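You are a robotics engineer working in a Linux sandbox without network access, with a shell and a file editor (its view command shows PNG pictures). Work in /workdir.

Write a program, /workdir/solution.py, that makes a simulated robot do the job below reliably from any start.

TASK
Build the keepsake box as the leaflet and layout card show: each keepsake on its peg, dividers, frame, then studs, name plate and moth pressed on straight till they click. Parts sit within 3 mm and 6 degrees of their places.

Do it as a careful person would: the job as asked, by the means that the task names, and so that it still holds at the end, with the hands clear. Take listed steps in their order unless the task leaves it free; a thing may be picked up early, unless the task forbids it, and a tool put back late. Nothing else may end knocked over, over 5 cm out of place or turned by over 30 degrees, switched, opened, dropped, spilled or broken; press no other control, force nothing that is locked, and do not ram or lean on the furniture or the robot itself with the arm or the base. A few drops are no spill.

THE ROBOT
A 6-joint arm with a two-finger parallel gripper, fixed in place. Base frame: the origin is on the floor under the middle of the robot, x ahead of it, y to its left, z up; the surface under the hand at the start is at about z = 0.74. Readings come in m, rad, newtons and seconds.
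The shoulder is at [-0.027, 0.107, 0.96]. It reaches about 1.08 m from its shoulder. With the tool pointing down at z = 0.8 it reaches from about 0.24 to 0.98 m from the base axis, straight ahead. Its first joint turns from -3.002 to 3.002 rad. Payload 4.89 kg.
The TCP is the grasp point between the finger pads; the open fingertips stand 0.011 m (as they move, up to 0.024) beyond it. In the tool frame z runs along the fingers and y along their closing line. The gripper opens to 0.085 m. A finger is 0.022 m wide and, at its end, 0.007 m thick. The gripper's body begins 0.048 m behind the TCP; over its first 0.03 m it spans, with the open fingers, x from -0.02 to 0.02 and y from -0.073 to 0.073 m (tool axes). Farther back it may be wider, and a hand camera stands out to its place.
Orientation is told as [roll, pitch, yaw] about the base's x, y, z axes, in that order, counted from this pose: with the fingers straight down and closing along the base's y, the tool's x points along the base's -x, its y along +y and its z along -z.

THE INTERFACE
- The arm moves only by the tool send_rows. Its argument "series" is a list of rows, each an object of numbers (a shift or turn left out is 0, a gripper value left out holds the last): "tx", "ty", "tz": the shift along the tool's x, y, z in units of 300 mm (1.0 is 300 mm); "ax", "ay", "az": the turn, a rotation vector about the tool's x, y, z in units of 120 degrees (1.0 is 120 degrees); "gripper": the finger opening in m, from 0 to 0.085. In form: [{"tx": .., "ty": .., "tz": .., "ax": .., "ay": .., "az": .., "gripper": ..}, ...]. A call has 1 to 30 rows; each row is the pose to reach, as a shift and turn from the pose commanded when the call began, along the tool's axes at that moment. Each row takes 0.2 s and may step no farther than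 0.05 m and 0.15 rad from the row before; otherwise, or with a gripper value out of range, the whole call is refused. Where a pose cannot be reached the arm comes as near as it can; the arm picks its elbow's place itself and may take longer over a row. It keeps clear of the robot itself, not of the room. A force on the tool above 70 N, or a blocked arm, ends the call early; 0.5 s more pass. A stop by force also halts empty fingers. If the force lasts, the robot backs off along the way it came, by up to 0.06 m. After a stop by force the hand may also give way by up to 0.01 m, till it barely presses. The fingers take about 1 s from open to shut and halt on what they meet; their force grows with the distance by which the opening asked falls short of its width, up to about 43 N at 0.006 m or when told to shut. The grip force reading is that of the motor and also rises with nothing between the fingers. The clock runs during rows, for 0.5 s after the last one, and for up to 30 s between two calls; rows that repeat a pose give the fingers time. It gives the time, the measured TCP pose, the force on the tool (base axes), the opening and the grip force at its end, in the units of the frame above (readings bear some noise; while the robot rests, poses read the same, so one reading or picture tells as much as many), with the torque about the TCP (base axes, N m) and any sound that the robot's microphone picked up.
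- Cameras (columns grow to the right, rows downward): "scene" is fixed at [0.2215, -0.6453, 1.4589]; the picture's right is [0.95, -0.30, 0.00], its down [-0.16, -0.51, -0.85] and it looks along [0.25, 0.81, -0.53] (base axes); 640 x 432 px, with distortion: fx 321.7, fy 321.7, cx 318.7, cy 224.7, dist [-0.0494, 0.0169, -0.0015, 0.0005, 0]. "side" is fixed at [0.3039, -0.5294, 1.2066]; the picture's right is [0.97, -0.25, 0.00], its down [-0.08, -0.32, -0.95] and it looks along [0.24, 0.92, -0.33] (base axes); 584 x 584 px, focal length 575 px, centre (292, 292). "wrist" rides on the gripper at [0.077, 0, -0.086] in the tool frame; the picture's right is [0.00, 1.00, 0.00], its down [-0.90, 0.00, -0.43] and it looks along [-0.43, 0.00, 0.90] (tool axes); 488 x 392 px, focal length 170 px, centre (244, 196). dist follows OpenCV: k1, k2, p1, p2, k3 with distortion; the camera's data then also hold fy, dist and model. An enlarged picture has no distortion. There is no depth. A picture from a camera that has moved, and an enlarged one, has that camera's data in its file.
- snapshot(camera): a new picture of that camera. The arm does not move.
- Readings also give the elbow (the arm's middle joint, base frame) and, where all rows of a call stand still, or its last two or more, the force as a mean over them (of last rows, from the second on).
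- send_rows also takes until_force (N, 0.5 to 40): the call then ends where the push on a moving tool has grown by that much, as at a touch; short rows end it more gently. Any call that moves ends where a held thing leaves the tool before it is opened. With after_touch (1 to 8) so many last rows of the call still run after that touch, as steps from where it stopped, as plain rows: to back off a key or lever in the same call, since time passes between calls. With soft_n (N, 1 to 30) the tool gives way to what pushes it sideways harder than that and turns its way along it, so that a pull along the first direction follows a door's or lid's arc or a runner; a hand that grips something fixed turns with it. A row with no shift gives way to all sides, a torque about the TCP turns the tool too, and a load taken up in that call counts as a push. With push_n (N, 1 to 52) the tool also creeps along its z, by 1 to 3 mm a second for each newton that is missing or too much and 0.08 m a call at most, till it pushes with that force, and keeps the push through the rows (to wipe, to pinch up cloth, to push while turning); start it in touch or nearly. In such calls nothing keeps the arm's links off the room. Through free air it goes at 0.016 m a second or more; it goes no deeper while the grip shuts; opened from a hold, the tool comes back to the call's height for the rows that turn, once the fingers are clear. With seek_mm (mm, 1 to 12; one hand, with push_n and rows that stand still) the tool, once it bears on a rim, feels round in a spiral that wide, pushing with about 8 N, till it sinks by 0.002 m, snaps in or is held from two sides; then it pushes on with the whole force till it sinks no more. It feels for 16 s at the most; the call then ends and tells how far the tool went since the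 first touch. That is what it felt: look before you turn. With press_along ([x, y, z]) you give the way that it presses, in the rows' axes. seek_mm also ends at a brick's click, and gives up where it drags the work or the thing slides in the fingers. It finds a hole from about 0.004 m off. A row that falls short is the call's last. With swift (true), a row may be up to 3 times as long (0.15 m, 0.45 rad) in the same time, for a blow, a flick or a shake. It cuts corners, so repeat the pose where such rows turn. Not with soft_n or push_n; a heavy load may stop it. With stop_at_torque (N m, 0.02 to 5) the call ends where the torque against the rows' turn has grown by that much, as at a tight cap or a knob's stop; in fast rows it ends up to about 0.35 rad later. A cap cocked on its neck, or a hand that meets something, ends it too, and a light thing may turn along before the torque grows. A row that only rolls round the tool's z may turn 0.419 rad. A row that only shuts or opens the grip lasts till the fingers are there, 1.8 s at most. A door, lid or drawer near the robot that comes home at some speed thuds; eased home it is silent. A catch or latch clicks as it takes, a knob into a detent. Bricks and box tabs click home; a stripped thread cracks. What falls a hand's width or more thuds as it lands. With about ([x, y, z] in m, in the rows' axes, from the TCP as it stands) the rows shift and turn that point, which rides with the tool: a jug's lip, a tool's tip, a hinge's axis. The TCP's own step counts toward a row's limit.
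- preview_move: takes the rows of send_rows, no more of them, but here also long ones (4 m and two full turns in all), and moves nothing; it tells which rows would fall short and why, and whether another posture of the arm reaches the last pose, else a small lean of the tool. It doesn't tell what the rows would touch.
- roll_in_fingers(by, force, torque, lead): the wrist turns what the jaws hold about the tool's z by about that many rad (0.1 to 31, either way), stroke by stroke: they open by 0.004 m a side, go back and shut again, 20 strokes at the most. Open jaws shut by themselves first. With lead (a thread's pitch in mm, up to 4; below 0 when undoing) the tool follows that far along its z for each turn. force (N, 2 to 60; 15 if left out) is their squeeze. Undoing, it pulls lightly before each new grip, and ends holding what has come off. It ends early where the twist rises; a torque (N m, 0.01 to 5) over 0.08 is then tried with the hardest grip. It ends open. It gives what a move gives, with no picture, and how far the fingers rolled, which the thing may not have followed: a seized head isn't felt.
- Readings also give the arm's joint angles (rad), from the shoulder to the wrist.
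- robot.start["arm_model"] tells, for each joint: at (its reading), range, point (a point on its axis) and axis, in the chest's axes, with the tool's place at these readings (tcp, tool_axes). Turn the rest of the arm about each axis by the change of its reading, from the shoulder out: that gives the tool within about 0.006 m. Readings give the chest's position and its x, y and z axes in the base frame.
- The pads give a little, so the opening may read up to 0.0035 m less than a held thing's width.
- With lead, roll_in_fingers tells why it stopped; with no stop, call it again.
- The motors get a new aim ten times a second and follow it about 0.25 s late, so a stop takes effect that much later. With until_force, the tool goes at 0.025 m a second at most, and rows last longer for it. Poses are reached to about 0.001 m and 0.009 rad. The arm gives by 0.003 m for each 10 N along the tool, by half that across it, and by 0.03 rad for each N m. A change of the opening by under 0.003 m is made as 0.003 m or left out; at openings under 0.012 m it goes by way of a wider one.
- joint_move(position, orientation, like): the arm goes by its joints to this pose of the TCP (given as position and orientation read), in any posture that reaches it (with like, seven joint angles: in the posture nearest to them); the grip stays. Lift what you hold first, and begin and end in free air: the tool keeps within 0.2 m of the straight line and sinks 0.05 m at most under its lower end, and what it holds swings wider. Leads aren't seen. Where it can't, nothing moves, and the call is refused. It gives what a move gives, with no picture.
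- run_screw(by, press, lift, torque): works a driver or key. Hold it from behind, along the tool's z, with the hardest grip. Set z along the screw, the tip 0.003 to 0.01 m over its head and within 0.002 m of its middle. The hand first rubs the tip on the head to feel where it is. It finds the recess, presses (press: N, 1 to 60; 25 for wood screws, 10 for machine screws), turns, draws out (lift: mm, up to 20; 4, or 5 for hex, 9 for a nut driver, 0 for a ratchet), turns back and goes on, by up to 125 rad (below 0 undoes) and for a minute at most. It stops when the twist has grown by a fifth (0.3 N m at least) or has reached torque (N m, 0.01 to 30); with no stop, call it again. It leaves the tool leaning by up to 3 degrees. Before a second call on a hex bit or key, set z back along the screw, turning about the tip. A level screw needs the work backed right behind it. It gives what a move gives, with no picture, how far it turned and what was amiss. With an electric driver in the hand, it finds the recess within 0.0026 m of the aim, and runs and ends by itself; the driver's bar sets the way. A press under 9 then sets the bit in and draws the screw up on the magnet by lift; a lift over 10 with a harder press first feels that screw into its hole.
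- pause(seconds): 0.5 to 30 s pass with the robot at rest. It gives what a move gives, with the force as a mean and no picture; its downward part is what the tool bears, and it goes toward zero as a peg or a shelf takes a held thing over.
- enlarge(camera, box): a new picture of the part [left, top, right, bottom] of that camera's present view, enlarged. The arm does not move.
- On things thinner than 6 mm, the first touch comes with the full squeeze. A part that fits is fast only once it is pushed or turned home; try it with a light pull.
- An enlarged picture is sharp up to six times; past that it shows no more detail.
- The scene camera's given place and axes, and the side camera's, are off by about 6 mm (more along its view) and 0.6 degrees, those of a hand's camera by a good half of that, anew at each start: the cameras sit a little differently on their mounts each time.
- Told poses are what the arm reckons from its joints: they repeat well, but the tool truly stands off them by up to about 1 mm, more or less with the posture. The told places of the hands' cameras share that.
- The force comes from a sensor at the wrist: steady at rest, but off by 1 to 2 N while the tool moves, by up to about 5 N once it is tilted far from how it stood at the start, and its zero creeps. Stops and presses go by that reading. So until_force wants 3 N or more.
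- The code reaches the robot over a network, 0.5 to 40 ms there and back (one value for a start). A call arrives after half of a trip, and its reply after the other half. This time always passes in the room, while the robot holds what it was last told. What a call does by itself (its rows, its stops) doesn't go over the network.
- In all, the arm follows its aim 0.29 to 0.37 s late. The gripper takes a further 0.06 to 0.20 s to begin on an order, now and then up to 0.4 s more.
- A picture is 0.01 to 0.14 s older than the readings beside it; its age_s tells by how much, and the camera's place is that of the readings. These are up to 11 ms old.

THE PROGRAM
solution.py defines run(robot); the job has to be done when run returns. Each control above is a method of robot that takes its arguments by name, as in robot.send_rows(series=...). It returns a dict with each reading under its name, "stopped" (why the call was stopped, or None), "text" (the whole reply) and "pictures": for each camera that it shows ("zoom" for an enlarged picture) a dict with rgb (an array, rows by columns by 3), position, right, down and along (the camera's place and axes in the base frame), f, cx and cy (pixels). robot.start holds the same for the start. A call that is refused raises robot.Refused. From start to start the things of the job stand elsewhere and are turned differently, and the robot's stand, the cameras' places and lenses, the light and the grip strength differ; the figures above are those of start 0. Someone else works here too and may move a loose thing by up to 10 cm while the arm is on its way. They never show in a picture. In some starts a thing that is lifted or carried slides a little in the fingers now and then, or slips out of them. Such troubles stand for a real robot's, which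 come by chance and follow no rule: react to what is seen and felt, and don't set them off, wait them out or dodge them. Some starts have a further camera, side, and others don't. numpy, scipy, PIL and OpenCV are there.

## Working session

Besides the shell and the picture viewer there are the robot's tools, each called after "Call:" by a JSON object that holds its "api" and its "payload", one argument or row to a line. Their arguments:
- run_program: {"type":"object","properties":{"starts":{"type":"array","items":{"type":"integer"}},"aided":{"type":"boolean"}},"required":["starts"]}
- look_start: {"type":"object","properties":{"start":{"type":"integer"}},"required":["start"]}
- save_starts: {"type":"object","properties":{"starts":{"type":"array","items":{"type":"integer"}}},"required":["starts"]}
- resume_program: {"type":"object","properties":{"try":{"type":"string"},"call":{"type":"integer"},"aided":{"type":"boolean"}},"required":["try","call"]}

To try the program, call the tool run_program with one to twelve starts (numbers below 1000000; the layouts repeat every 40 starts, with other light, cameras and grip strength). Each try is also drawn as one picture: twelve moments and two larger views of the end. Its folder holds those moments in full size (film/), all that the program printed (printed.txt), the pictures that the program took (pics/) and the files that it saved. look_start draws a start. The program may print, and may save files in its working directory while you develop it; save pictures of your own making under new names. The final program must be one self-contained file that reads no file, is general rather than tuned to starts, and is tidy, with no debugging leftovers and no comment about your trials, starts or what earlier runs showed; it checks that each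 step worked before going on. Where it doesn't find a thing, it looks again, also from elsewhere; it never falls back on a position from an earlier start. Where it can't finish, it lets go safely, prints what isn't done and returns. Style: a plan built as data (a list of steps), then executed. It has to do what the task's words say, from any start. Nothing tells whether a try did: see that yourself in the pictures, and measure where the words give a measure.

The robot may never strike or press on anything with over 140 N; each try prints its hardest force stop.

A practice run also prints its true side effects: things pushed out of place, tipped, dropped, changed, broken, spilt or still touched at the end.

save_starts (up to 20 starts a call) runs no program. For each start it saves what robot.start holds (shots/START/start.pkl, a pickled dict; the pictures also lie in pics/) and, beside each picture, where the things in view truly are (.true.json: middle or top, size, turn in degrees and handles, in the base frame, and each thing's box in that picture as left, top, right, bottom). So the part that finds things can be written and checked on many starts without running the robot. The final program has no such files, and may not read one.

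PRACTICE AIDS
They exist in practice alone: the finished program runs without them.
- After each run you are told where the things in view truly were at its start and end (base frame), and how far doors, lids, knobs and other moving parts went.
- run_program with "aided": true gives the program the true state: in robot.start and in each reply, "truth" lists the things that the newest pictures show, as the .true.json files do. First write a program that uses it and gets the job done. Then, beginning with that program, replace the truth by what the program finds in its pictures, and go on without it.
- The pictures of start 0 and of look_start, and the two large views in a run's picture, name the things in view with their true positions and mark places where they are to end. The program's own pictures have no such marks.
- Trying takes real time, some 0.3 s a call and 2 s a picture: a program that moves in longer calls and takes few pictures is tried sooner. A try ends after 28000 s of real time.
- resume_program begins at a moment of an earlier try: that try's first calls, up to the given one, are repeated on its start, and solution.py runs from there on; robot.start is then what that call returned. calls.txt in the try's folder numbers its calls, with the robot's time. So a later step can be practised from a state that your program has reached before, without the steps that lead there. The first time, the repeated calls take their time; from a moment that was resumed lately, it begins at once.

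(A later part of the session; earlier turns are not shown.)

```bash
cd /workdir && cat dev/p6_look.py dev/p6_search.py
```

```text
# ---------------------------------------------------------------- moving about and looking

CALIBRATION_VIEWS = (((0, -40, 330), (90, 0, 0)), ((30, 0, 300), (10, 0, 22)), ((-30, 0, 300), (10, 10, -22)),
                     ((0, -30, 300), (90, -15, 0)), ((30, 0, 300), (170, 10, 22)), ((-30, 0, 300), (170, 0, -22)),
                     ((0, -20, 220), (90, 5, 0)))
TILES = ((-135, -60), (-405, -60), (-405, 200), (-135, 200), (135, 200), (405, 200), (405, -60), (135, -60))
TILE, BOX_PATCH = (350, 330), (290, 250)


@dataclass
class Record:
    """How a patch of the table looked, to tell later on what has changed there."""
    sheet: Sheet
    view: View


class Scout:
    """Carries the hand over the table and finds things with its camera."""

    def __init__(self, robot):
        self.hand = Hand(robot)
        self.eye = Eye(robot, self.hand)
        self.bench = self.held = self.box_record = self.tile_records = None

    def travel(self, goal, gap=None):
        """Goes up, over everything on the way, and down to the goal."""
        hand = self.hand
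        points = hand_points(round(max(hand.gap, gap or 0)))[::5]
        if self.held:
            points = np.vstack([points] + [b.skin(6) for b in self.held.blocks()])
        ends = [hand.aim, goal]
        for _ in range(3):
            line = path(*ends, 12)
            lack = 12 - self.bench.headroom(np.vstack([pose @ points for pose in ends[:1] + line]))
            if lack < 1:
                break
            low = min(pose.p[2] for pose in ends)
            line = [pose.at_height(low) for pose in ends[:1] + line]
            cruise = low + 12 - self.bench.headroom(np.vstack([pose @ points for pose in line]))
            ends = [within_reach(pose.at_height(max(pose.p[2], cruise))) for pose in ends]
        step = 25 if self.held else 40
        if ends[0].p[2] > hand.aim.p[2] + 1:
            hand.move(ends[0], step=step)
        hand.move(ends[1], ends[1], goal, step=step, gap=gap)

    def travel_round(self, goal):
        """Carries the held part to the goal by a way that does not cross the box."""
        box, held = self.bench.box, self.held
        points = np.vstack([hand_points(round(self.hand.gap))[::5], held.corners()])
        start, end = (box.inv() @ (pose @ held.pose.p) for pose in (self.hand.aim, goal))
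        stations = [np.array((x, y, end[2])) for x, y in product((-150, end[0], 150), (-130, end[1], 108))]
        tools = [goal + box.R @ (station - end) for station in stations]
        usable = [i for i, tool in enumerate(tools) if reachable(tool) and self.bench.headroom(tool @ points) > 8]

        def cost(way):
            line = [start, *(stations[i] for i in way), end]
            return sum(apart(a, b) * (1 + 30 * (np.abs(np.linspace(a, b, 40)[:, :2]) < (120, 100)).all(1).mean()) + 1
                       for a, b in zip(line, line[1:]))

        for i in min((way for n in range(4) for way in permutations(usable, n)), key=cost):
            self.travel(tools[i])
        self.travel(goal)

    def vantages(self, point, height, margin):
        """Tool poses from which the camera sees the point from about this height, the plainest first."""
        blocks = self.bench.blocks()
        others = [b for b in blocks if b.distance(point + 10 * Z) > 0]
        outward = bearing(point - SHOULDER)
        choices = sorted(product(range(-150, 151, 30), (0, 15, 30), (0.3, 0.5, 0.7), (0, 50, 120)),
                         key=lambda c: abs(c[0]) / 60 + c[1] / 30 + 6 * c[2] + c[3] / 20)
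        for yaw, lean, slant, higher in choices:
            way = outward + yaw * DEG
            sight = (height + higher) * (Z - slant * level(way))
            tool = camera_at(point + sight, tool_axes(way, lean * DEG))
            if (clearance(point + np.linspace(12, 100, 20)[:, None] * sight / sight[2], others) > margin
                    and self.bench.room(tool, WIDEST, blocks, 15) >= 15):
                yield tool
        yield within_reach(camera_at(point + HIGH * Z, tool_axes(outward)))

    def look_from_above(self, point, height):
        self.travel(next(self.vantages(point, height, 9)), WIDEST)

    def look_all_round(self, point, height, radius, count=4):
        """Views of the point from directions that lie far apart."""
        tools = list(self.vantages(point, height, 2))
        sights = unit(np.array([tool @ CAMERA.p for tool in tools]) - point)
        chosen = [0]
        for _ in range(count - 1):
            spread = np.linalg.norm(sights[:, None] - sights[chosen], axis=2).min(1)
            chosen.append(np.argmax(spread - np.linspace(0, 0.25, len(tools))))
        views = []
        for i in sorted(set(chosen), key=lambda i: posture(tools[i])[2]):
            self.travel(tools[i], WIDEST)
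            views.append(self.eye.near(point + 10 * Z, radius))
        return views

    def record(self, middle, size):
        """Takes a picture of a patch of the table from straight above it."""
        box = self.bench.box
        self.travel(within_reach(camera_at(middle + box.R @ (0, -30, HIGH), tool_axes(box.yaw + np.pi / 2))), WIDEST)
        sheet = Sheet(Pose(middle + 10 * Z, box.R), size, 1.0)
        return Record(sheet, self.eye.close(sheet.pose @ (np.array(list(product((-1, 1), (-1, 1), (0,)))) * (*size, 0) / 2)))

    def record_box(self):
        self.box_record = self.record(self.bench.box.p, BOX_PATCH)

    def get_bearings(self):
        """Finds the box, and from several views of it how the camera sits."""
        hand, eye = self.hand, self.eye
        box = find_box(hand, eye)
        views = []
        for place, (yaw, lean, side) in CALIBRATION_VIEWS:
            hand.move(camera_at(box @ place, tool_axes(box.yaw + yaw * DEG, lean * DEG, side * DEG)))
            views.append(eye.close(box @ BOX_CORNERS))
        box = calibrate(eye, views, box)
        hand.move(camera_at(box @ (0, -30, HIGH), tool_axes(box.yaw + np.pi / 2)))
        view = eye.wide()
        ring = view.project(box @ np.array(list(product(range(-150, 151, 5), (-130, 130), (0,)))))
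        self.bench = Bench(box, np.median(tones(view.sample(ring)[view.sees(ring)]), axis=0))

    def survey(self):
        """Looks over the whole table, tile by tile."""
        records, wide = [], []
        for x, y in TILES:
            records.append(self.record(self.bench.box @ (x, y, 0), TILE))
            wide.append(self.eye.wide())
        self.bench.map_out(wide)
        if self.bench.rack:
            self.look_at_rack()
        for record in records:
            self.bench.scan(record.view, record.sheet.pose.p, TILE)
        self.tile_records = self.tile_records or records

    def look_round(self, point):
        """Looks again at what stands within a hand's length of the point."""
        self.look_from_above(point, 340)
        self.bench.scan(self.eye.near(point, 150), point, (300, 300))

    def search_table(self, kind):
        bench = self.bench
        for _ in range(10):
            likely = [b for b in bench.blobs if kind not in b.is_not and kind.unlikeness(b) < 5]
            if not likely:
                break
            point = min(likely, key=kind.unlikeness).pose.p
            self.look_from_above(point - 10 * Z, 190)
            bench.scan(self.eye.near(point, 85), point, (170, 170))
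            blob = min(bench.blobs, key=lambda b: apart(b.pose.p, point), default=None)
            if blob is None or apart(blob.pose.p, point) > 14:
                self.look_round(point - 10 * Z)
                continue
            part = recognise(self.eye.near(blob.pose.p, 42), blob, kind, bench.z)
            if part:
                bench.blobs.remove(blob)
                bench.loose.append(part)
                return part
            blob.is_not.add(kind)
        return None

    def look_at_rack(self):
        """Renews the list of dividers that stand in the rack."""
        bench = self.bench
        views = self.look_all_round(bench.rack.p + 30 * Z, 230, 125, 3)
        rack, share = best_fit(views, RACK_TOP, around(bench.rack, 4), SLIDE_AND_TURN, (5, 2.5, 1.2))
        bench.rack = rack if share > 0.3 else bench.rack
        bench.loose = [part for part in bench.loose if part.kind not in DIVIDERS]
        for y in RACK_SLOTS:
            seeds = [bench.rack @ Pose((along, y + aside, 5)) for along, aside in ((0, 0), (0, -4), (0, 4), (-5, 0), (5, 0))]
            fits = {k: best_fit(views, k.shape, seeds, SLIDE_AND_TURN, (4, 2.5, 1.2)) for k in DIVIDERS}
            best = max(fits, key=lambda k: fits[k][1] ** 2 * k.blocks[0].half[0])
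            if fits[best][1] > 0.3:
                bench.loose.append(Part(best, fits[best][0]))

    def search_rack(self, kind):
        bench = self.bench
        if bench.rack:
            self.look_at_rack()
            self.look_round(bench.rack.p)
        return min((part for part in bench.loose if part.kind is kind),
                   key=lambda part: apart(part.pose.p, SHOULDER), default=None)

    def search_frame(self, kind):
        for part in self.bench.loose:
            if part.kind is kind:
                self.look_from_above(part.pose.p, 300)
                view = self.eye.near(part.pose.p, 175)
                part.pose, share = best_fit([view], kind.shape, around(part.pose, 5), SLIDE_AND_TURN, (7, 4, 2))
                self.bench.scan(view, part.pose.p, (340, 340))
                if share > 0.5:
                    return part
        return None


def recognise(view, blob, kind, table):
    """The part that the blob is, if a close view shows it to be of this kind."""
    start, scores = blob.pose.at_height(table), {}
    for other in SMALL_KINDS:
        if other.unlikeness(blob) < 5:
            seeds = [start @ flat((0, 0, 0), yaw) for yaw in other.yaws] or [start]
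            pose, _ = best_fit([view], other.shape, seeds, other.freedom, (5, 3, 1.5))
            pose, share = fine_fit(view, other.shape, pose, other.freedom)
            scores[other] = (share - 0.08 * other.unlikeness(blob), pose)
    if kind not in scores or scores[kind][0] < max(0.3, max(s for s, _ in scores.values()) - 0.1):
        return None
    pose = scores[kind][1]
    if kind is PLATE:
        pose = max((pose, pose @ flat((0, 0, 0), np.pi)), key=lambda way: lettering_score(view, way))
    return Part(kind, pose)


# ---------------------------------------------------------------- finding a part that has gone astray

HOLE = Wire([(2.9 * level(a), 2.9 * level(a + np.pi / 6), -level(a + np.pi / 12)) for a in np.arange(12) * np.pi / 6],
            key=(1, 1, 1))


def changes(before, after, table_tone):
    """The middles of the small patches in which something has appeared since the earlier record."""
    sheet = before.sheet
    (old, seen), (new, shown) = sheet.draw(before.view), sheet.draw(after.view)
    _, stands_out = against_table(new, shown, table_tone, sheet.cell)
    old, new, shown = tones(old), tones(new), shown & seen
    new -= np.median((new - old)[shown], axis=0)
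    differs = np.linalg.norm(np.maximum(0, np.maximum(new - cv2.dilate(old, disc(1)), cv2.erode(old, disc(1)) - new))
                             / (0.14, 0.07, 0.05), axis=2)
    mask = cv2.morphologyEx((shown & stands_out & (differs > 1)).astype(np.uint8), cv2.MORPH_OPEN, disc(1))
    count, labels, stats, _ = cv2.connectedComponentsWithStats(cv2.morphologyEx(mask, cv2.MORPH_CLOSE, disc(3)))
    middles = []
    for i in range(1, count):
        if 50 < stats[i, cv2.CC_STAT_AREA] < 3000:
            rows, columns = np.nonzero(labels == i)
            middles.append(np.average(sheet.point(columns, rows), 0, np.minimum(differs[rows, columns], 4) ** 2))
    return middles


def edge_maps(view, reach):
    """For eight directions, one under the other: how clear an edge lies across it within reach of each pixel."""
    gx, gy = (cv2.Sobel(view.smooth, -1, *order) / 8 for order in ((1, 0), (0, 1)))
    slopes = np.array([np.linalg.norm(gx * np.cos(a) + gy * np.sin(a), axis=2) for a in np.arange(8) * np.pi / 8], np.float32)
    clear = np.maximum(slopes - 1.5 * np.roll(slopes, 4, 0), 0)
    return np.vstack([cv2.GaussianBlur(cv2.dilate(c / (c + 3), disc(reach)) * view.open, (0, 0), reach / 2) for c in clear])


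def comb(views, kind, middles):
    """Tries a small part in every attitude with its middle at each of these points. Gives the
    poses whose outlines meet the most edges."""
    centre = middles.mean(0)
    rolls = np.arange(0, 181 if kind.is_round or kind is PLATE else 360, 22.5)
    pitches = (0,) if kind.is_round else (0, -18, 18) if kind is PLATE else (0, -35, 35)
    attitudes = [(roll, pitch, yaw) for roll, pitch, yaw in product(rolls, pitches, range(0, 360, 10 if kind is PLATE else 20))
                 if not (kind.is_round and roll % 180 == 0 and yaw > 40 or kind is PLATE and yaw >= 180)]
    outline = Body(kind.shape.pieces, pitch=2.0)
    seen = [(view, edge_maps(view, 1.2 * view.scale(centre)), view.project(middles),
             np.array([view.scale(p) for p in middles]) / view.scale(centre)) for view in views]
    found = []
    for R in Rotation.from_euler("xyz", attitudes, degrees=True).as_matrix():
        pose, score = Pose(centre - R @ kind.middle, R), 0
        for view, maps, places, sizes in seen:
            points, normals = outline.outline(view, pose)
            offsets = view.project(pose @ points) - view.project(centre)
            uv = np.clip(places[:, None] + sizes[:, None, None] * offsets, 0, PICTURE - 1).astype(np.float32)
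            uv[..., 1] += np.round(np.arctan2(normals[:, 1], normals[:, 0]) * 8 / np.pi) % 8 * PICTURE[1]
            score = score + cv2.remap(maps, uv, None, cv2.INTER_NEAREST).mean(1)
        found.append((score.max(), pose + (middles[score.argmax()] - centre)))
    return [pose for _, pose in sorted(found, key=lambda f: -f[0])[:24]]


def marks(views, part):
    """How far the hole underneath, and any lettering on top, are seen where they should be."""
    total = 0.0
    facing = [(part.pose.R[:, 2] @ unit(view.pose.p - part.middle), view) for view in views]
    below = [view for towards, view in facing if towards < -0.3]
    if below:
        total += fit(below, HOLE, part.pose, FREE[:3], (1.0, 0.6))[1] - 0.45
    if part.kind is PLATE:
        total += 2 * max((lettering_score(view, part.pose) - 0.45 for towards, view in facing if towards > 0.3), default=0)
    return total


def locate_small(views, kind, middles, bench):
    """The likeliest pose of a small part whose middle is at one of these points, and the share that fits."""
    found = []
    for start in comb(views, kind, middles):
        pose, share = fit(views, kind.shape, start, FREE, (2.5, 1.5, 1.0, 0.7))
        part = Part(kind, pose)
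        flips = [np.pi * axis for axis in (X, Y, Z)] if kind is PLATE else [np.pi * X] * (kind is STUD)
        for way in [part] + [part.turned(flip) for flip in flips]:
            if way is not part and kind is STUD:
                way.pose, share = fit(views, kind.shape, way.pose, FREE, (2.5, 1.0, 0.7))
            found.append((share + 0.25 * marks(views, way) - 0.03 * np.clip(bench.afloat(way.points()) - 0.8, 0, 8), way))
    score, part = max(found, key=lambda f: f[0])
    return part, score


def hue_map(view, kind, bench):
    """1 where the view shows the hue of a big part that nothing known explains, below 0 where it shows another."""
    warmth, green = np.moveaxis(tones(view.smooth)[..., 1:] - bench.table_tone[1:], -1, 0)
    like = (warmth < -0.08) & (green > 0.12) if kind is FRAME else (warmth > 0.24) & (green < -0.005)
    known = [b for part in bench.built + bench.loose for b in part.blocks()] + bench.rack_blocks()
    explained = Body([Block(b.pose, b.half + 1.0).corners() for b in known]).mask(view, Pose())
    table = bench.sheet.seen_from(view, bench.top) > Body([b.corners() for b in bench.boards]).mask(view, Pose())
    return (np.where(like, table * (1.0 - 0.9 * explained), -0.7) * view.open).astype(np.float32)


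def locate_big(views, kind, point, bench):
    """The likeliest pose of a divider or the frame near the point, and the share that fits."""
    if kind is FRAME:
        points = Wire(rectangle(105, 85, 6) + rectangle(95, 75, 6), pitch=22).points
        normal, spread, steps = Z, (0.3, 0.3), (0.06, 0.06, 0.1)
    else:
        half = kind.blocks[0].half[0]
        points = np.array(list(product(np.linspace(4 - half, half - 4, 16), (0,), (-12, -4, 4, 12))))
        normal, spread, steps = Y, (np.pi / 2, 0.25), (0.3, 0.06, 0.1)
    maps = [cv2.GaussianBlur(hue_map(view, kind, bench), (0, 0), 2.5 * view.scale(point)) for view in views]

    def score(trials):
        axes = Rotation.from_euler("xyz", trials[:, 3:]).as_matrix()
        placed = trials[:, None, :3] + points @ axes.transpose(0, 2, 1)
        total = -0.1 * np.maximum(np.abs(placed[..., 2].min(1) - bench.z - 30) - 30, 0)
        for view, image in zip(views, maps):
            sight = view.pose.p - trials[:, :3]
            area = (np.abs((axes @ normal * unit(sight)).sum(1)) + 0.1) * 300 ** 2 / (sight ** 2).sum(1)
            total += area * view.sample(view.project(placed), image).mean(1)
        return total

    random, found = np.random.default_rng(0), []
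    for _ in range(4):
        trials = np.r_[point[:2], bench.z + 35, 0, 0, 0] + random.uniform(-1, 1, (24000, 6)) * (120, 120, 35, *spread, np.pi / 2)
        for size in 0.75 ** np.arange(12):
            best = trials[np.argsort(-score(trials))[:60]]
            trials = np.r_[best, best.repeat(40, 0) + size * random.normal(size=(2400, 6)) * (14, 14, 10, *steps)]
        R = Rotation.from_euler("xyz", best[0, 3:]).as_matrix()
        starts = [Pose(best[0, :3] - R @ kind.middle + k * Z, R) for k in (0, -3, 3)]
        pose, share = best_fit(views, kind.shape if kind is FRAME else kind.plain_shape, starts, FREE, (4, 2.5, 1.5, 0.8))
        hues = [view.sample(view.project(pose @ (points + kind.middle)), image).mean() for view, image in zip(views, maps)]
        afloat = bench.afloat(pose @ np.vstack([b.skin(4) for b in kind.blocks]))
        found.append((share + 1.5 * min(0.0, np.median(hues) - 0.25) - 0.03 * max(0.0, afloat - 3), Part(kind, pose)))
    score, part = max(found, key=lambda f: f[0])
    if kind in DIVIDERS:
        part = max(part, part.turned(np.pi * X), key=lambda way: slot_contrast(views, way))
    return part, score


def slot_contrast(views, part):
    """How plainly a divider's two slots show where they should be."""
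    offset, heights = (32.2, (19, 29)) if part.kind is LONG else (25.5, (2, 12))
    spots = np.array(list(product((-offset, offset), (0,), np.linspace(*heights, 5))))
    total = 0.0
    for view in views:
        if abs(part.pose.R[:, 1] @ unit(view.pose.p - part.middle)) > 0.4:
            line = [tones(view.sample(view.project(part.pose @ (spots + d * X)))) for d in range(-7, 8)]
            total += np.linalg.norm(np.array(line[5:10]) - (line[0] + line[-1]) / 2, axis=2).mean(1).max()
    return total + 0.05 * part.pose.R[2, 2]


def evened(part, bench):
    """The part with its pose made exact, if it is seen to stand or lie about level."""
    kind = part.kind
    if kind in REVERSIBLE and part.pose.tilt > np.pi / 2:
        part = part.turned(np.pi * X)
    if kind not in DIVIDERS:
        stands = abs(part.pose.p[2] - bench.z) < 2 and part.pose.tilt < (3 if kind is FRAME else 14) * DEG
        return Part(kind, flat((*part.middle[:2], bench.z), part.pose.yaw)) if stands else part
    if part.middle[2] < bench.z + 4.5:
        lying = flat((*part.middle[:2], bench.z + 1.5), part.pose.yaw) @ Pose(R=turn(np.sign(part.roll) * np.pi / 2 * X))
        return Part(kind, lying @ Pose(-kind.middle))
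    off = wrap(part.roll, np.pi / 2)
    if abs(off) < 8 * DEG:
        part = part.turned(-off * X)
    if abs(part.pose.R[2, 1]) > 0.999:
        slab, blocks = part.blocks()[0], bench.known_blocks()
        core = Block(slab.pose, slab.half - (2, 0, 2)).skin(2)
        lifts = [up for up in np.arange(-3, 3, 0.25) if clearance(core + up * Z, blocks, 1) >= 0]
        part.pose += (lifts[0] if lifts and lifts[0] > -3 else 0) * Z
    return part


class Finder(Scout):
    """Finds loose parts. `astray` is where the part in work was last had, if it has got away."""

    def __init__(self, robot):
        super().__init__(robot)
        self.astray = None

    def find(self, kind):
        """A loose part of this kind, newly measured."""
        usual = self.search_table if kind in SMALL_KINDS else self.search_frame if kind is FRAME else self.search_rack
        if self.astray is not None:
            part = self.search_near(kind, self.astray, 130)
            if part:
                return part
            self.look_round(np.r_[self.astray[:2], self.bench.z])
        part = usual(kind)
        if not part:
            self.survey()
            for blob in self.bench.blobs:
                blob.is_not.clear()
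            part = usual(kind) or self.search_everywhere(kind)
        if not part:
            raise Stuck("it was not found")
        return part

    def search_near(self, kind, point, radius):
        """Examines what has newly come to lie within about this distance of the point."""
        if kind not in SMALL_KINDS:
            return self.examine_big(kind, point) or self.examine_big(kind, self.bench.box.p)
        leads, box = [], self.bench.box
        for before in [self.box_record] + self.tile_records:
            sheet = before.sheet
            if np.linalg.norm(np.maximum(np.abs(sheet.pose.inv() @ point)[:2] - np.array(sheet.size) / 2 + 30, 0)) < radius:
                after = self.record(sheet.pose.p - 10 * Z, sheet.size)
                for middle in changes(before, after, self.bench.table_tone):
                    in_box = (np.abs(box.inv() @ middle)[:2] < np.array(BOX_PATCH) / 2 - 15).all()
                    if in_box == (before is self.box_record) and all(apart(middle, other) > 12 for other, _ in leads):
                        leads.append((middle, after.view.pose.p))
        return self.follow(kind, sorted(leads, key=lambda lead: apart(lead[0], point))[:5])

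    def follow(self, kind, leads):
        """Examines the leads till one is plainly the part; else it takes the likeliest, if that will do."""
        best, most = None, 0.45
        for lead, camera in leads:
            part, score = self.examine_small(kind, lead, camera)
            if score > most:
                best, most = part, score
            if most > 0.58:
                break
        return best and self.take_note(best)

    def search_everywhere(self, kind):
        bench = self.bench
        if kind in SMALL_KINDS:
            leads = [(blob.pose.p, blob.pose.p + HIGH * Z) for blob in sorted(bench.blobs, key=kind.unlikeness)[:6]]
            return self.search_near(kind, bench.box.p, 2000) or self.follow(kind, leads)
        places = [pose.p for pose in (bench.rack, bench.box) if pose] + [bench.box @ (x, y, 0) for x, y in TILES]
        return next(filter(None, (self.examine_big(kind, place) for place in places)), None)

    def examine_small(self, kind, lead, camera):
        """Looks from all sides for a small part on the line from the camera through the lead."""
        bench = self.bench
        line = lead + (np.arange(4, 80, 2)[:, None] + bench.z - lead[2]) * (camera - lead) / (camera - lead)[2]
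        middles = (line[:, None] + np.array(list(product(range(-12, 13, 2), range(-12, 13, 2), (0,))))).reshape(-1, 3)
        gaps = np.min([middles[:, 2] - bench.z] + [b.distance(middles) for b in bench.known_blocks()], 0)
        middles = middles[(gaps > 1) & (gaps < 17)]
        return locate_small(self.look_all_round(np.median(middles, 0) - 10 * Z, 190, 48), kind, middles, bench)

    def examine_big(self, kind, point):
        """Looks from all sides for a divider or the frame; again from over it, if it is seen off to one side."""
        for _ in range(2):
            point = np.r_[point[:2], self.bench.z + 55]
            views = self.look_all_round(point, 270, 180)
            part, score = locate_big(views, kind, point, self.bench)
            if score < 0.25 or apart(part.middle, point) < 50:
                break
            point = part.middle
        return self.take_note(part) if score > 0.4 and len(views) > 1 else None

    def take_note(self, part):
        """Lists a part that was found astray, and renews what is known of its neighbours."""
        bench = self.bench
        part = evened(part, bench)
        bench.loose.append(part)
        bench.blobs = [blob for blob in bench.blobs if blob.block().distance(part.middle) > 0]
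        self.look_round(np.r_[part.middle[:2], bench.z])
        return part
```

```bash
cd /workdir && cat dev/p7_handle.py
```

```text
# ---------------------------------------------------------------- taking and putting down

LEANS = np.array([0, 15, -15, 30, -30, 40, -40, 48, -48, -55, -60]) * DEG


def crowding(room):
    return 1.5 * max(0.0, 6 - room)


def bite(points, shift, depth):
    """How the pads meet a part given by points in the tool's axes, if their middle line is at x = shift
    and their tips at z = depth. Gives the y of the middle between them, their gap and a cost; None for a poor hold."""
    inside = np.minimum(11 - np.abs(points[:, 0] - shift), depth - points[:, 2])
    points, inside = points[inside > -0.7], inside[inside > -0.7]
    if len(points) == 0:
        return None
    faces = points[:, 1].min(), points[:, 1].max()
    touching = [np.abs(points[:, 1] - face) < 0.5 for face in faces]
    hold = min(inside[t].max() for t in touching)
    skew = np.linalg.norm(np.subtract(*(points[t].mean(0) for t in touching))[::2])
    if hold < 1.5 or skew > 14 or np.ptp(faces) < 8:
        return None
    return np.mean(faces), np.ptp(faces), 2 * max(0.0, 5 - hold) + skew


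def righting_grips(part, table):
    """Grips of a small part that lies anyhow, each with the lean that puts it down most nearly upright."""
    kind, up = part.kind, part.pose.R[:, 2]
    across = bearing(np.cross(up, Z)) if np.sin(part.pose.tilt) > 0.2 else part.pose.yaw
    for yaw, lean in product(across + np.arange(24) * 15 * DEG, LEANS):
        axes = tool_axes(yaw, lean)
        points = (part.pose @ kind.shape.skin - part.middle) @ axes
        tilts = [np.arccos(np.clip(tool_axes(0, then)[2] @ axes.T @ up, -1, 1)) / DEG for then in LEANS]
        best = np.argmin(np.maximum(tilts, 6) / 4 + np.abs(LEANS))
        down = tool_axes(0, LEANS[best])
        base = max(tilts[best], 6) / 4 + abs(lean) + abs(LEANS[best])
        underside, then_underside = max((points @ axes[2]).min(), table - part.middle[2]), (points @ down[2]).min()
        for shift, depth in product(range(-12, 13, 3), range(-4, 15, 2)):
            tips = np.array([(shift - 11, 0, depth), (shift + 11, 0, depth)])
            found = (tips @ axes[2]).min() > underside + 0.5 and bite(points, shift, depth)
            if found:
                middle, width, cost = found
                cost += base + 0.7 * max(0.0, then_underside - (tips @ down[2]).min()) + abs(shift) / 8
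                pose = part.pose.inv() @ Pose(part.middle + axes @ (shift, middle, depth - tip_length(width)), axes)
                spare = 2 * np.abs(points[:, 1] - middle).max() - width
                for play in (12, 5):
                    yield Grip(pose, width, spare + play, cost + (12 - play) / 3, exact=False, down=down)


def divider_grips(part, table):
    """Grips of a divider that lies or leans anyhow: across its faces, or across its long edges."""
    along, _, up = part.pose.R.T
    plumb = unit(along[2] * along - Z)
    section = np.array(list(product((0,), (-1.5, 1.5), np.linspace(-15.5, 15.5, 32)))) @ part.pose.R.T
    for side, way in product(np.r_[wrap(part.roll, np.pi / 2), np.arange(-30, 31, 10) * DEG], (along, -along)):
        ahead = turn(side * along) @ plumb
        axes = np.array([way, np.cross(ahead, way), ahead]).T
        _, ys, zs = (section @ axes).T
        skew, on_edges = abs(wrap(part.roll - side, np.pi / 2)) / DEG, abs(up @ ahead) < 0.7
        if skew > (25 if on_edges else 42):
            continue
        depths = ([(zs.max() + beyond, cost) for beyond, cost in ((4.5, 0), (2.5, 2), (-1.3, 8))] if on_edges else
                  [(zs.min() + within, cost) for within, cost in ((20, 0), (14, 2), (9, 4))])
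        for shift, (depth, cost), play in product((0, -5, 5, -18, 18, -32, 32, -48, 48, -64, 64), depths, (14, 7)):
            between = ys[zs < depth + 1]
            width = np.ptp(ys) if on_edges else 3.0
            tips = part.middle + shift * along + axes @ (0, (between.min() + between.max()) / 2, depth)
            topples = on_edges and skew < 3 and abs(shift) <= 5
            cost += 20 * (not topples) + skew / 5 + abs(side) * 7 + abs(shift) / 8 + (14 - play) / 3
            yield Grip(part.pose.inv() @ Pose(tips - tip_length(width) * ahead, axes), width, np.ptp(between) - width + play,
                       cost, exact=False, down=DOWN if on_edges or up[2] > 0 else tool_axes(0, side=25 * DEG),
                       reach=0.0 if not on_edges or depth > zs.max() else 6.0 if tips[2] < table + 2 else 2.5, topples=topples)


class Handler(Finder):
    """Takes parts up and puts them down. `held` is the part in the fingers, in the tool's axes;
    `missed` lists the tool poses at which a grip has failed."""

    def __init__(self, robot):
        super().__init__(robot)
        self.grip = self.taken_at = None
        self.missed = []

    def grips_for(self, part):
        standing = abs(part.pose.p[2] - self.bench.z) < 0.1 and part.pose.tilt < 0.01
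        if part.kind in SMALL_KINDS and not standing:
            return righting_grips(part, self.bench.z)
        if part.kind in DIVIDERS:
            return part.kind.grips * int(part.pose.tilt < 10 * DEG) + list(divider_grips(part, self.bench.z))
        return part.kind.grips

    def best_place(self, grip, places, blocks):
        """Of these poses for a part, the one that is easiest with this grip, and its cost."""
        best = (None, np.inf)
        for pose in sorted(places, key=lambda pose: abs(posture(pose @ grip.pose)[2])):
            twist = abs(posture(pose @ grip.pose)[2]) / 2
            if twist < best[1]:
                room = self.bench.room(pose @ grip.pose, grip.release, blocks)
                if room > 0.5 and twist + crowding(room) < best[1]:
                    best = (pose, twist + crowding(room))
        return best

    def choose_grip(self, part, grips, seats):
        """The best grip of the part, and the seat to take it to; no seat if the grip is only
        good for moving the part to an easier place, and no grip if there is no room for any."""
        blocks = self.bench.blocks(without=part)
        best, least = (None, None), np.inf
        for grip in sorted(grips, key=lambda grip: grip.cost):
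            tool = grip.tool(part.pose)
            cost = grip.cost + abs(posture(tool)[2]) / 2 + 10 * (not grip.exact)
            cost += 6 * sum(apart(tool.p, old.p) < 8 and abs(tool.R[:, 1] @ old.R[:, 1]) > 0.97 for old in self.missed)
            if cost >= least:
                continue
            room = self.bench.room(tool, grip.width + grip.play, blocks)
            if room < 1 or cost + crowding(room) >= least:
                continue
            stages = [(12, grip.play), (25, grip.play)] + [(0, 4)] * (part.kind in DIVIDERS)
            room = min(room, *(self.bench.room(tool + up * grip.way_up(part.pose), grip.width + play, blocks)
                               for up, play in stages))
            seat, seating = self.best_place(grip, seats, blocks) if grip.exact else (None, 0.0)
            cost += crowding(room) + min(seating, 20)
            if room > 0.5 and cost < least and (seat or not grip.exact or part.kind in SMALL_KINDS):
                best, least = (grip, seat), cost
        return best

    def measure(self, part):
        """Looks at the part where it is thought to be. Gives its pose and the share that fits."""
        view = self.eye.close(part.corners(9))
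        shape, freedom = part.kind.shape, part.kind.freedom
        found = fit([view], shape, part.pose, freedom, (4, 2, 1, 0.7))
        if part.kind in SMALL_KINDS:
            found = max(found, fine_fit(view, shape, part.pose, freedom), key=lambda found: found[1])
        elif found[1] < 0.4 or part.pose.tilt > 10 * DEG:
            found = fit([view], part.kind.plain_shape, part.pose, freedom, (4, 2, 1, 0.7))
        return found

    def pick(self, part, grip):
        hand, kind, usual = self.hand, part.kind, grip.down is None
        opening, up = grip.width + grip.play, grip.way_up(part.pose)
        lowest = (grip.tool(part.pose) @ hand_points(round(opening)))[:, 2].min()
        rise = (max(self.bench.z + TALLEST + 12, part.corners()[:, 2].max() + 10) - lowest) * up
        self.travel(within_reach(grip.tool(part.pose) + rise), opening)
        pose, share = self.measure(part)
        if share < (0.35 if usual else 0.25) or apart(pose.p, part.pose.p) > 4:
            raise Trouble("it is no longer where it was seen")
        part.pose = pose if usual else part.pose
        tool = grip.tool(part.pose)
        hand.settle(within_reach(tool + rise))
        if hand.feel(tool + -grip.reach * up, 5) and hand.pose.p[2] > tool.p[2] + 1.5:
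            self.missed.append(tool)
            raise Trouble("the fingers met something on the way down")
        self.close_on(part, grip)

    def close_on(self, part, grip):
        """Shuts the fingers on the part between them, and lifts it a little."""
        hand, kind, usual = self.hand, part.kind, grip.down is None
        if usual:
            pose, share = self.measure(part)
            if share < 0.25 or apart(pose.p, part.pose.p) > 3:
                raise Trouble("it is not between the fingers")
        hand.grip(0)
        if not hand.holding or abs(hand.gap - grip.width) > (1.3 + 0.03 * grip.width if usual else 6):
            gap = hand.gap
            self.missed.append(hand.pose)
            hand.grip(grip.width + grip.play)
            raise Trouble("what the fingers closed on is %.0f mm wide" % gap)
        self.bench.loose.remove(part)
        self.grip, self.held, self.taken_at = grip, Part(kind, grip.pose.inv()), hand.pose
        if usual and kind in SMALL_KINDS:
            shift = grip.pose.inv() @ (part.pose.inv() @ pose.p) - self.held.pose.p
            standing = (hand.pose @ (self.held.pose + shift * X)).at_height(part.pose.p[2])
            self.held.pose = hand.pose.inv() @ self.measure(Part(kind, standing))[0]
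        hand.move(hand.aim + 20 * (self.carried().pose.R[:, 2] if grip.rock else grip.way_up(part.pose)), step=10)

    def shove(self, part):
        """Moves a part that cannot be gripped toward more room with the shut fingertips: from behind
        if they fit there, else by rolling it under them."""
        hand, bench, points = self.hand, self.bench, part.points()
        blocks, skin = bench.blocks(without=part), part.pose @ part.kind.shape.skin
        beside = [b for b in blocks if b.corners()[:, 2].max() > points[:, 2].min() + 3]
        core = part.middle + 0.6 * (skin[::40] - part.middle)
        ring = part.middle + np.array([r * level(a) for r in (20, 30) for a in np.arange(16) * np.pi / 8])
        least, shifts = min(clearance(core, beside), 4) - 0.5, []
        for way, length in product(bench.box.yaw + np.arange(24) * 15 * DEG, (15, 30)):
            if all(clearance(core + t * length * level(way), beside) > least for t in np.linspace(0.2, 1, 5)):
                openness = np.min([b.distance(ring + length * level(way)) for b in beside], 0).clip(0, 8).mean()
                shifts.append((-openness, way, length))
        for (_, way, length), depth, (yaw, half), aside in product(
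                sorted(shifts), (12, 8, 5, 0), ((0, 11), (90, 9), (-90, 9), (180, 11)), (0, -4, 4)):
            height = points[:, 2].max() - depth
            rear = ((part.middle - skin[skin[:, 2] > height - 1]) @ level(way)).max()
            behind = rear + half + 1 if depth else (rear + 4) * (part.kind in SMALL_KINDS)
            tool = flat((*part.middle[:2], height + tip_length(0)), way) @ Pose((-behind, aside, 0), tool_axes(yaw * DEG))
            stroke = (length if depth else 1.5 * length) * level(way) - 4 * (depth == 0) * Z
            if all(bench.room(tool + t * stroke, 0, blocks, 0.5) >= 0.5 for t in (0, 0.5, 1)):
                self.travel(tool + 45 * Z)
                hand.grip(0)
                hand.settle(tool + 30 * Z)
                hand.feel(tool + -4 * (depth == 0) * Z, 4)
                hand.feel(hand.aim + stroke, 10)
                hand.move(hand.aim + 50 * Z, step=10)
                return bench.loose.remove(part)
        raise Stuck("there is no room to grip it")

    def carried(self):
        """The held part in the base frame."""
        return Part(self.held.kind, self.hand.pose @ self.held.pose)

    def let_go(self):
        """Opens the fingers a little and lifts them clear."""
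        hand = self.hand
        hand.ease()
        self.astray = self.carried().middle
        hand.grip(self.grip.release)
        self.held = None
        hand.move(within_reach(hand.aim + 45 * Z), step=15)

    def put_back(self):
        """Puts the held part down where it was taken from."""
        self.travel(self.taken_at + 55 * Z)
        self.hand.settle(self.taken_at + 25 * Z)
        self.hand.feel(self.taken_at + -2 * Z, 10)
        self.let_go()

    def free_place(self):
        """A tool pose that rests the held part, or the fingertips, on a free bit of table."""
        bench, held, grip = self.bench, self.held, self.grip
        axes = grip.pose.R if grip.down is None else grip.down
        outline = np.vstack([b.skin(10) for b in held.blocks()])
        lowest = (np.vstack([held.points(), hand_points(round(grip.release))]) @ axes[2]).min()
        blocks = bench.blocks()
        for margin in (45, 28, 16):
            for point in bench.free_spots(self.hand.pose.p, margin)[:120]:
                turns = [turn(yaw * DEG * Z) @ axes for yaw in range(0, 360, 15)]
                tools = [Pose(point - R @ held.middle * (1, 1, 0) + (0.2 - lowest) * Z, R) for R in turns]
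                for tool in sorted(tools, key=lambda tool: abs(posture(tool)[2])):
                    if (bench.is_free(tool @ outline, blocks, margin - 12) and reachable(tool + 60 * Z)
                            and bench.room(tool, grip.release, blocks) >= 6):
                        return tool
        raise Trouble("there is no free place on the table")

    def touch_down(self, tool):
        self.travel(tool + (TALLEST + 12) * Z)
        self.hand.feel(tool + -3 * Z, 4)
        if self.hand.pose.p[2] > tool.p[2] + 14:
            raise Trouble("something is in the way on the table")

    def set_aside(self):
        """Puts the held part down on a free bit of table, as nearly upright as the grip allows."""
        self.touch_down(self.free_place())
        self.let_go()

    def topple(self):
        """Turns a grip on a divider's edges into one on its faces, and stands it on the table. The tool
        tips up past level, so that the divider topples onto the lower finger."""
        hand, held = self.hand, self.held
        place = self.free_place()
        outward = bearing(place.p - SHOULDER)
        top_side = np.sign(held.pose.R[1, 2])
        high = Pose(place.p, tool_axes(outward - top_side * np.pi / 2)).at_height(self.bench.z + 330)
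        self.travel(high)
        hand.move(Pose(high.p, turn(-110 * DEG * level(outward + np.pi / 2)) @ high.R), step=25)
        hand.grip(37)
        hand.grip(37)
        hand.grip(0)
        if abs(hand.gap - 3) > 1.5:
            raise Trouble("it did not topple onto the finger")
        self.grip = Grip(Pose(R=DOWN), 3, down=DOWN)
        held.pose = Pose((held.middle[0], 0, tip_length(3) - 2), DOWN)
        hand.move(high, step=25)
        self.touch_down(place)

    def regrip(self, seats):
        """Slides the fingers along a divider that stands between them, to a grip that is fit for building.
        Gives the seat for that grip."""
        hand, pose = self.hand, self.carried().pose
        part = Part(self.held.kind, flat((*pose.p[:2], self.bench.z), pose.yaw))
        grips = [g for g in part.kind.grips if np.allclose(g.pose.R, self.grip.pose.R) and not g.rock]
        grip, seat = self.choose_grip(part, grips, seats)
        if grip is None:
            return None
        hand.ease()
        hand.grip(12)
        self.held, self.astray = None, part.middle
        self.bench.loose.append(part)
        hand.move(grip.tool(part.pose), step=8)
        part.pose = part.pose @ Pose((part.pose.inv() @ self.measure(part)[0].p) * X)
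        hand.move(grip.tool(part.pose), step=8)
        self.close_on(part, grip)
        return seat
```

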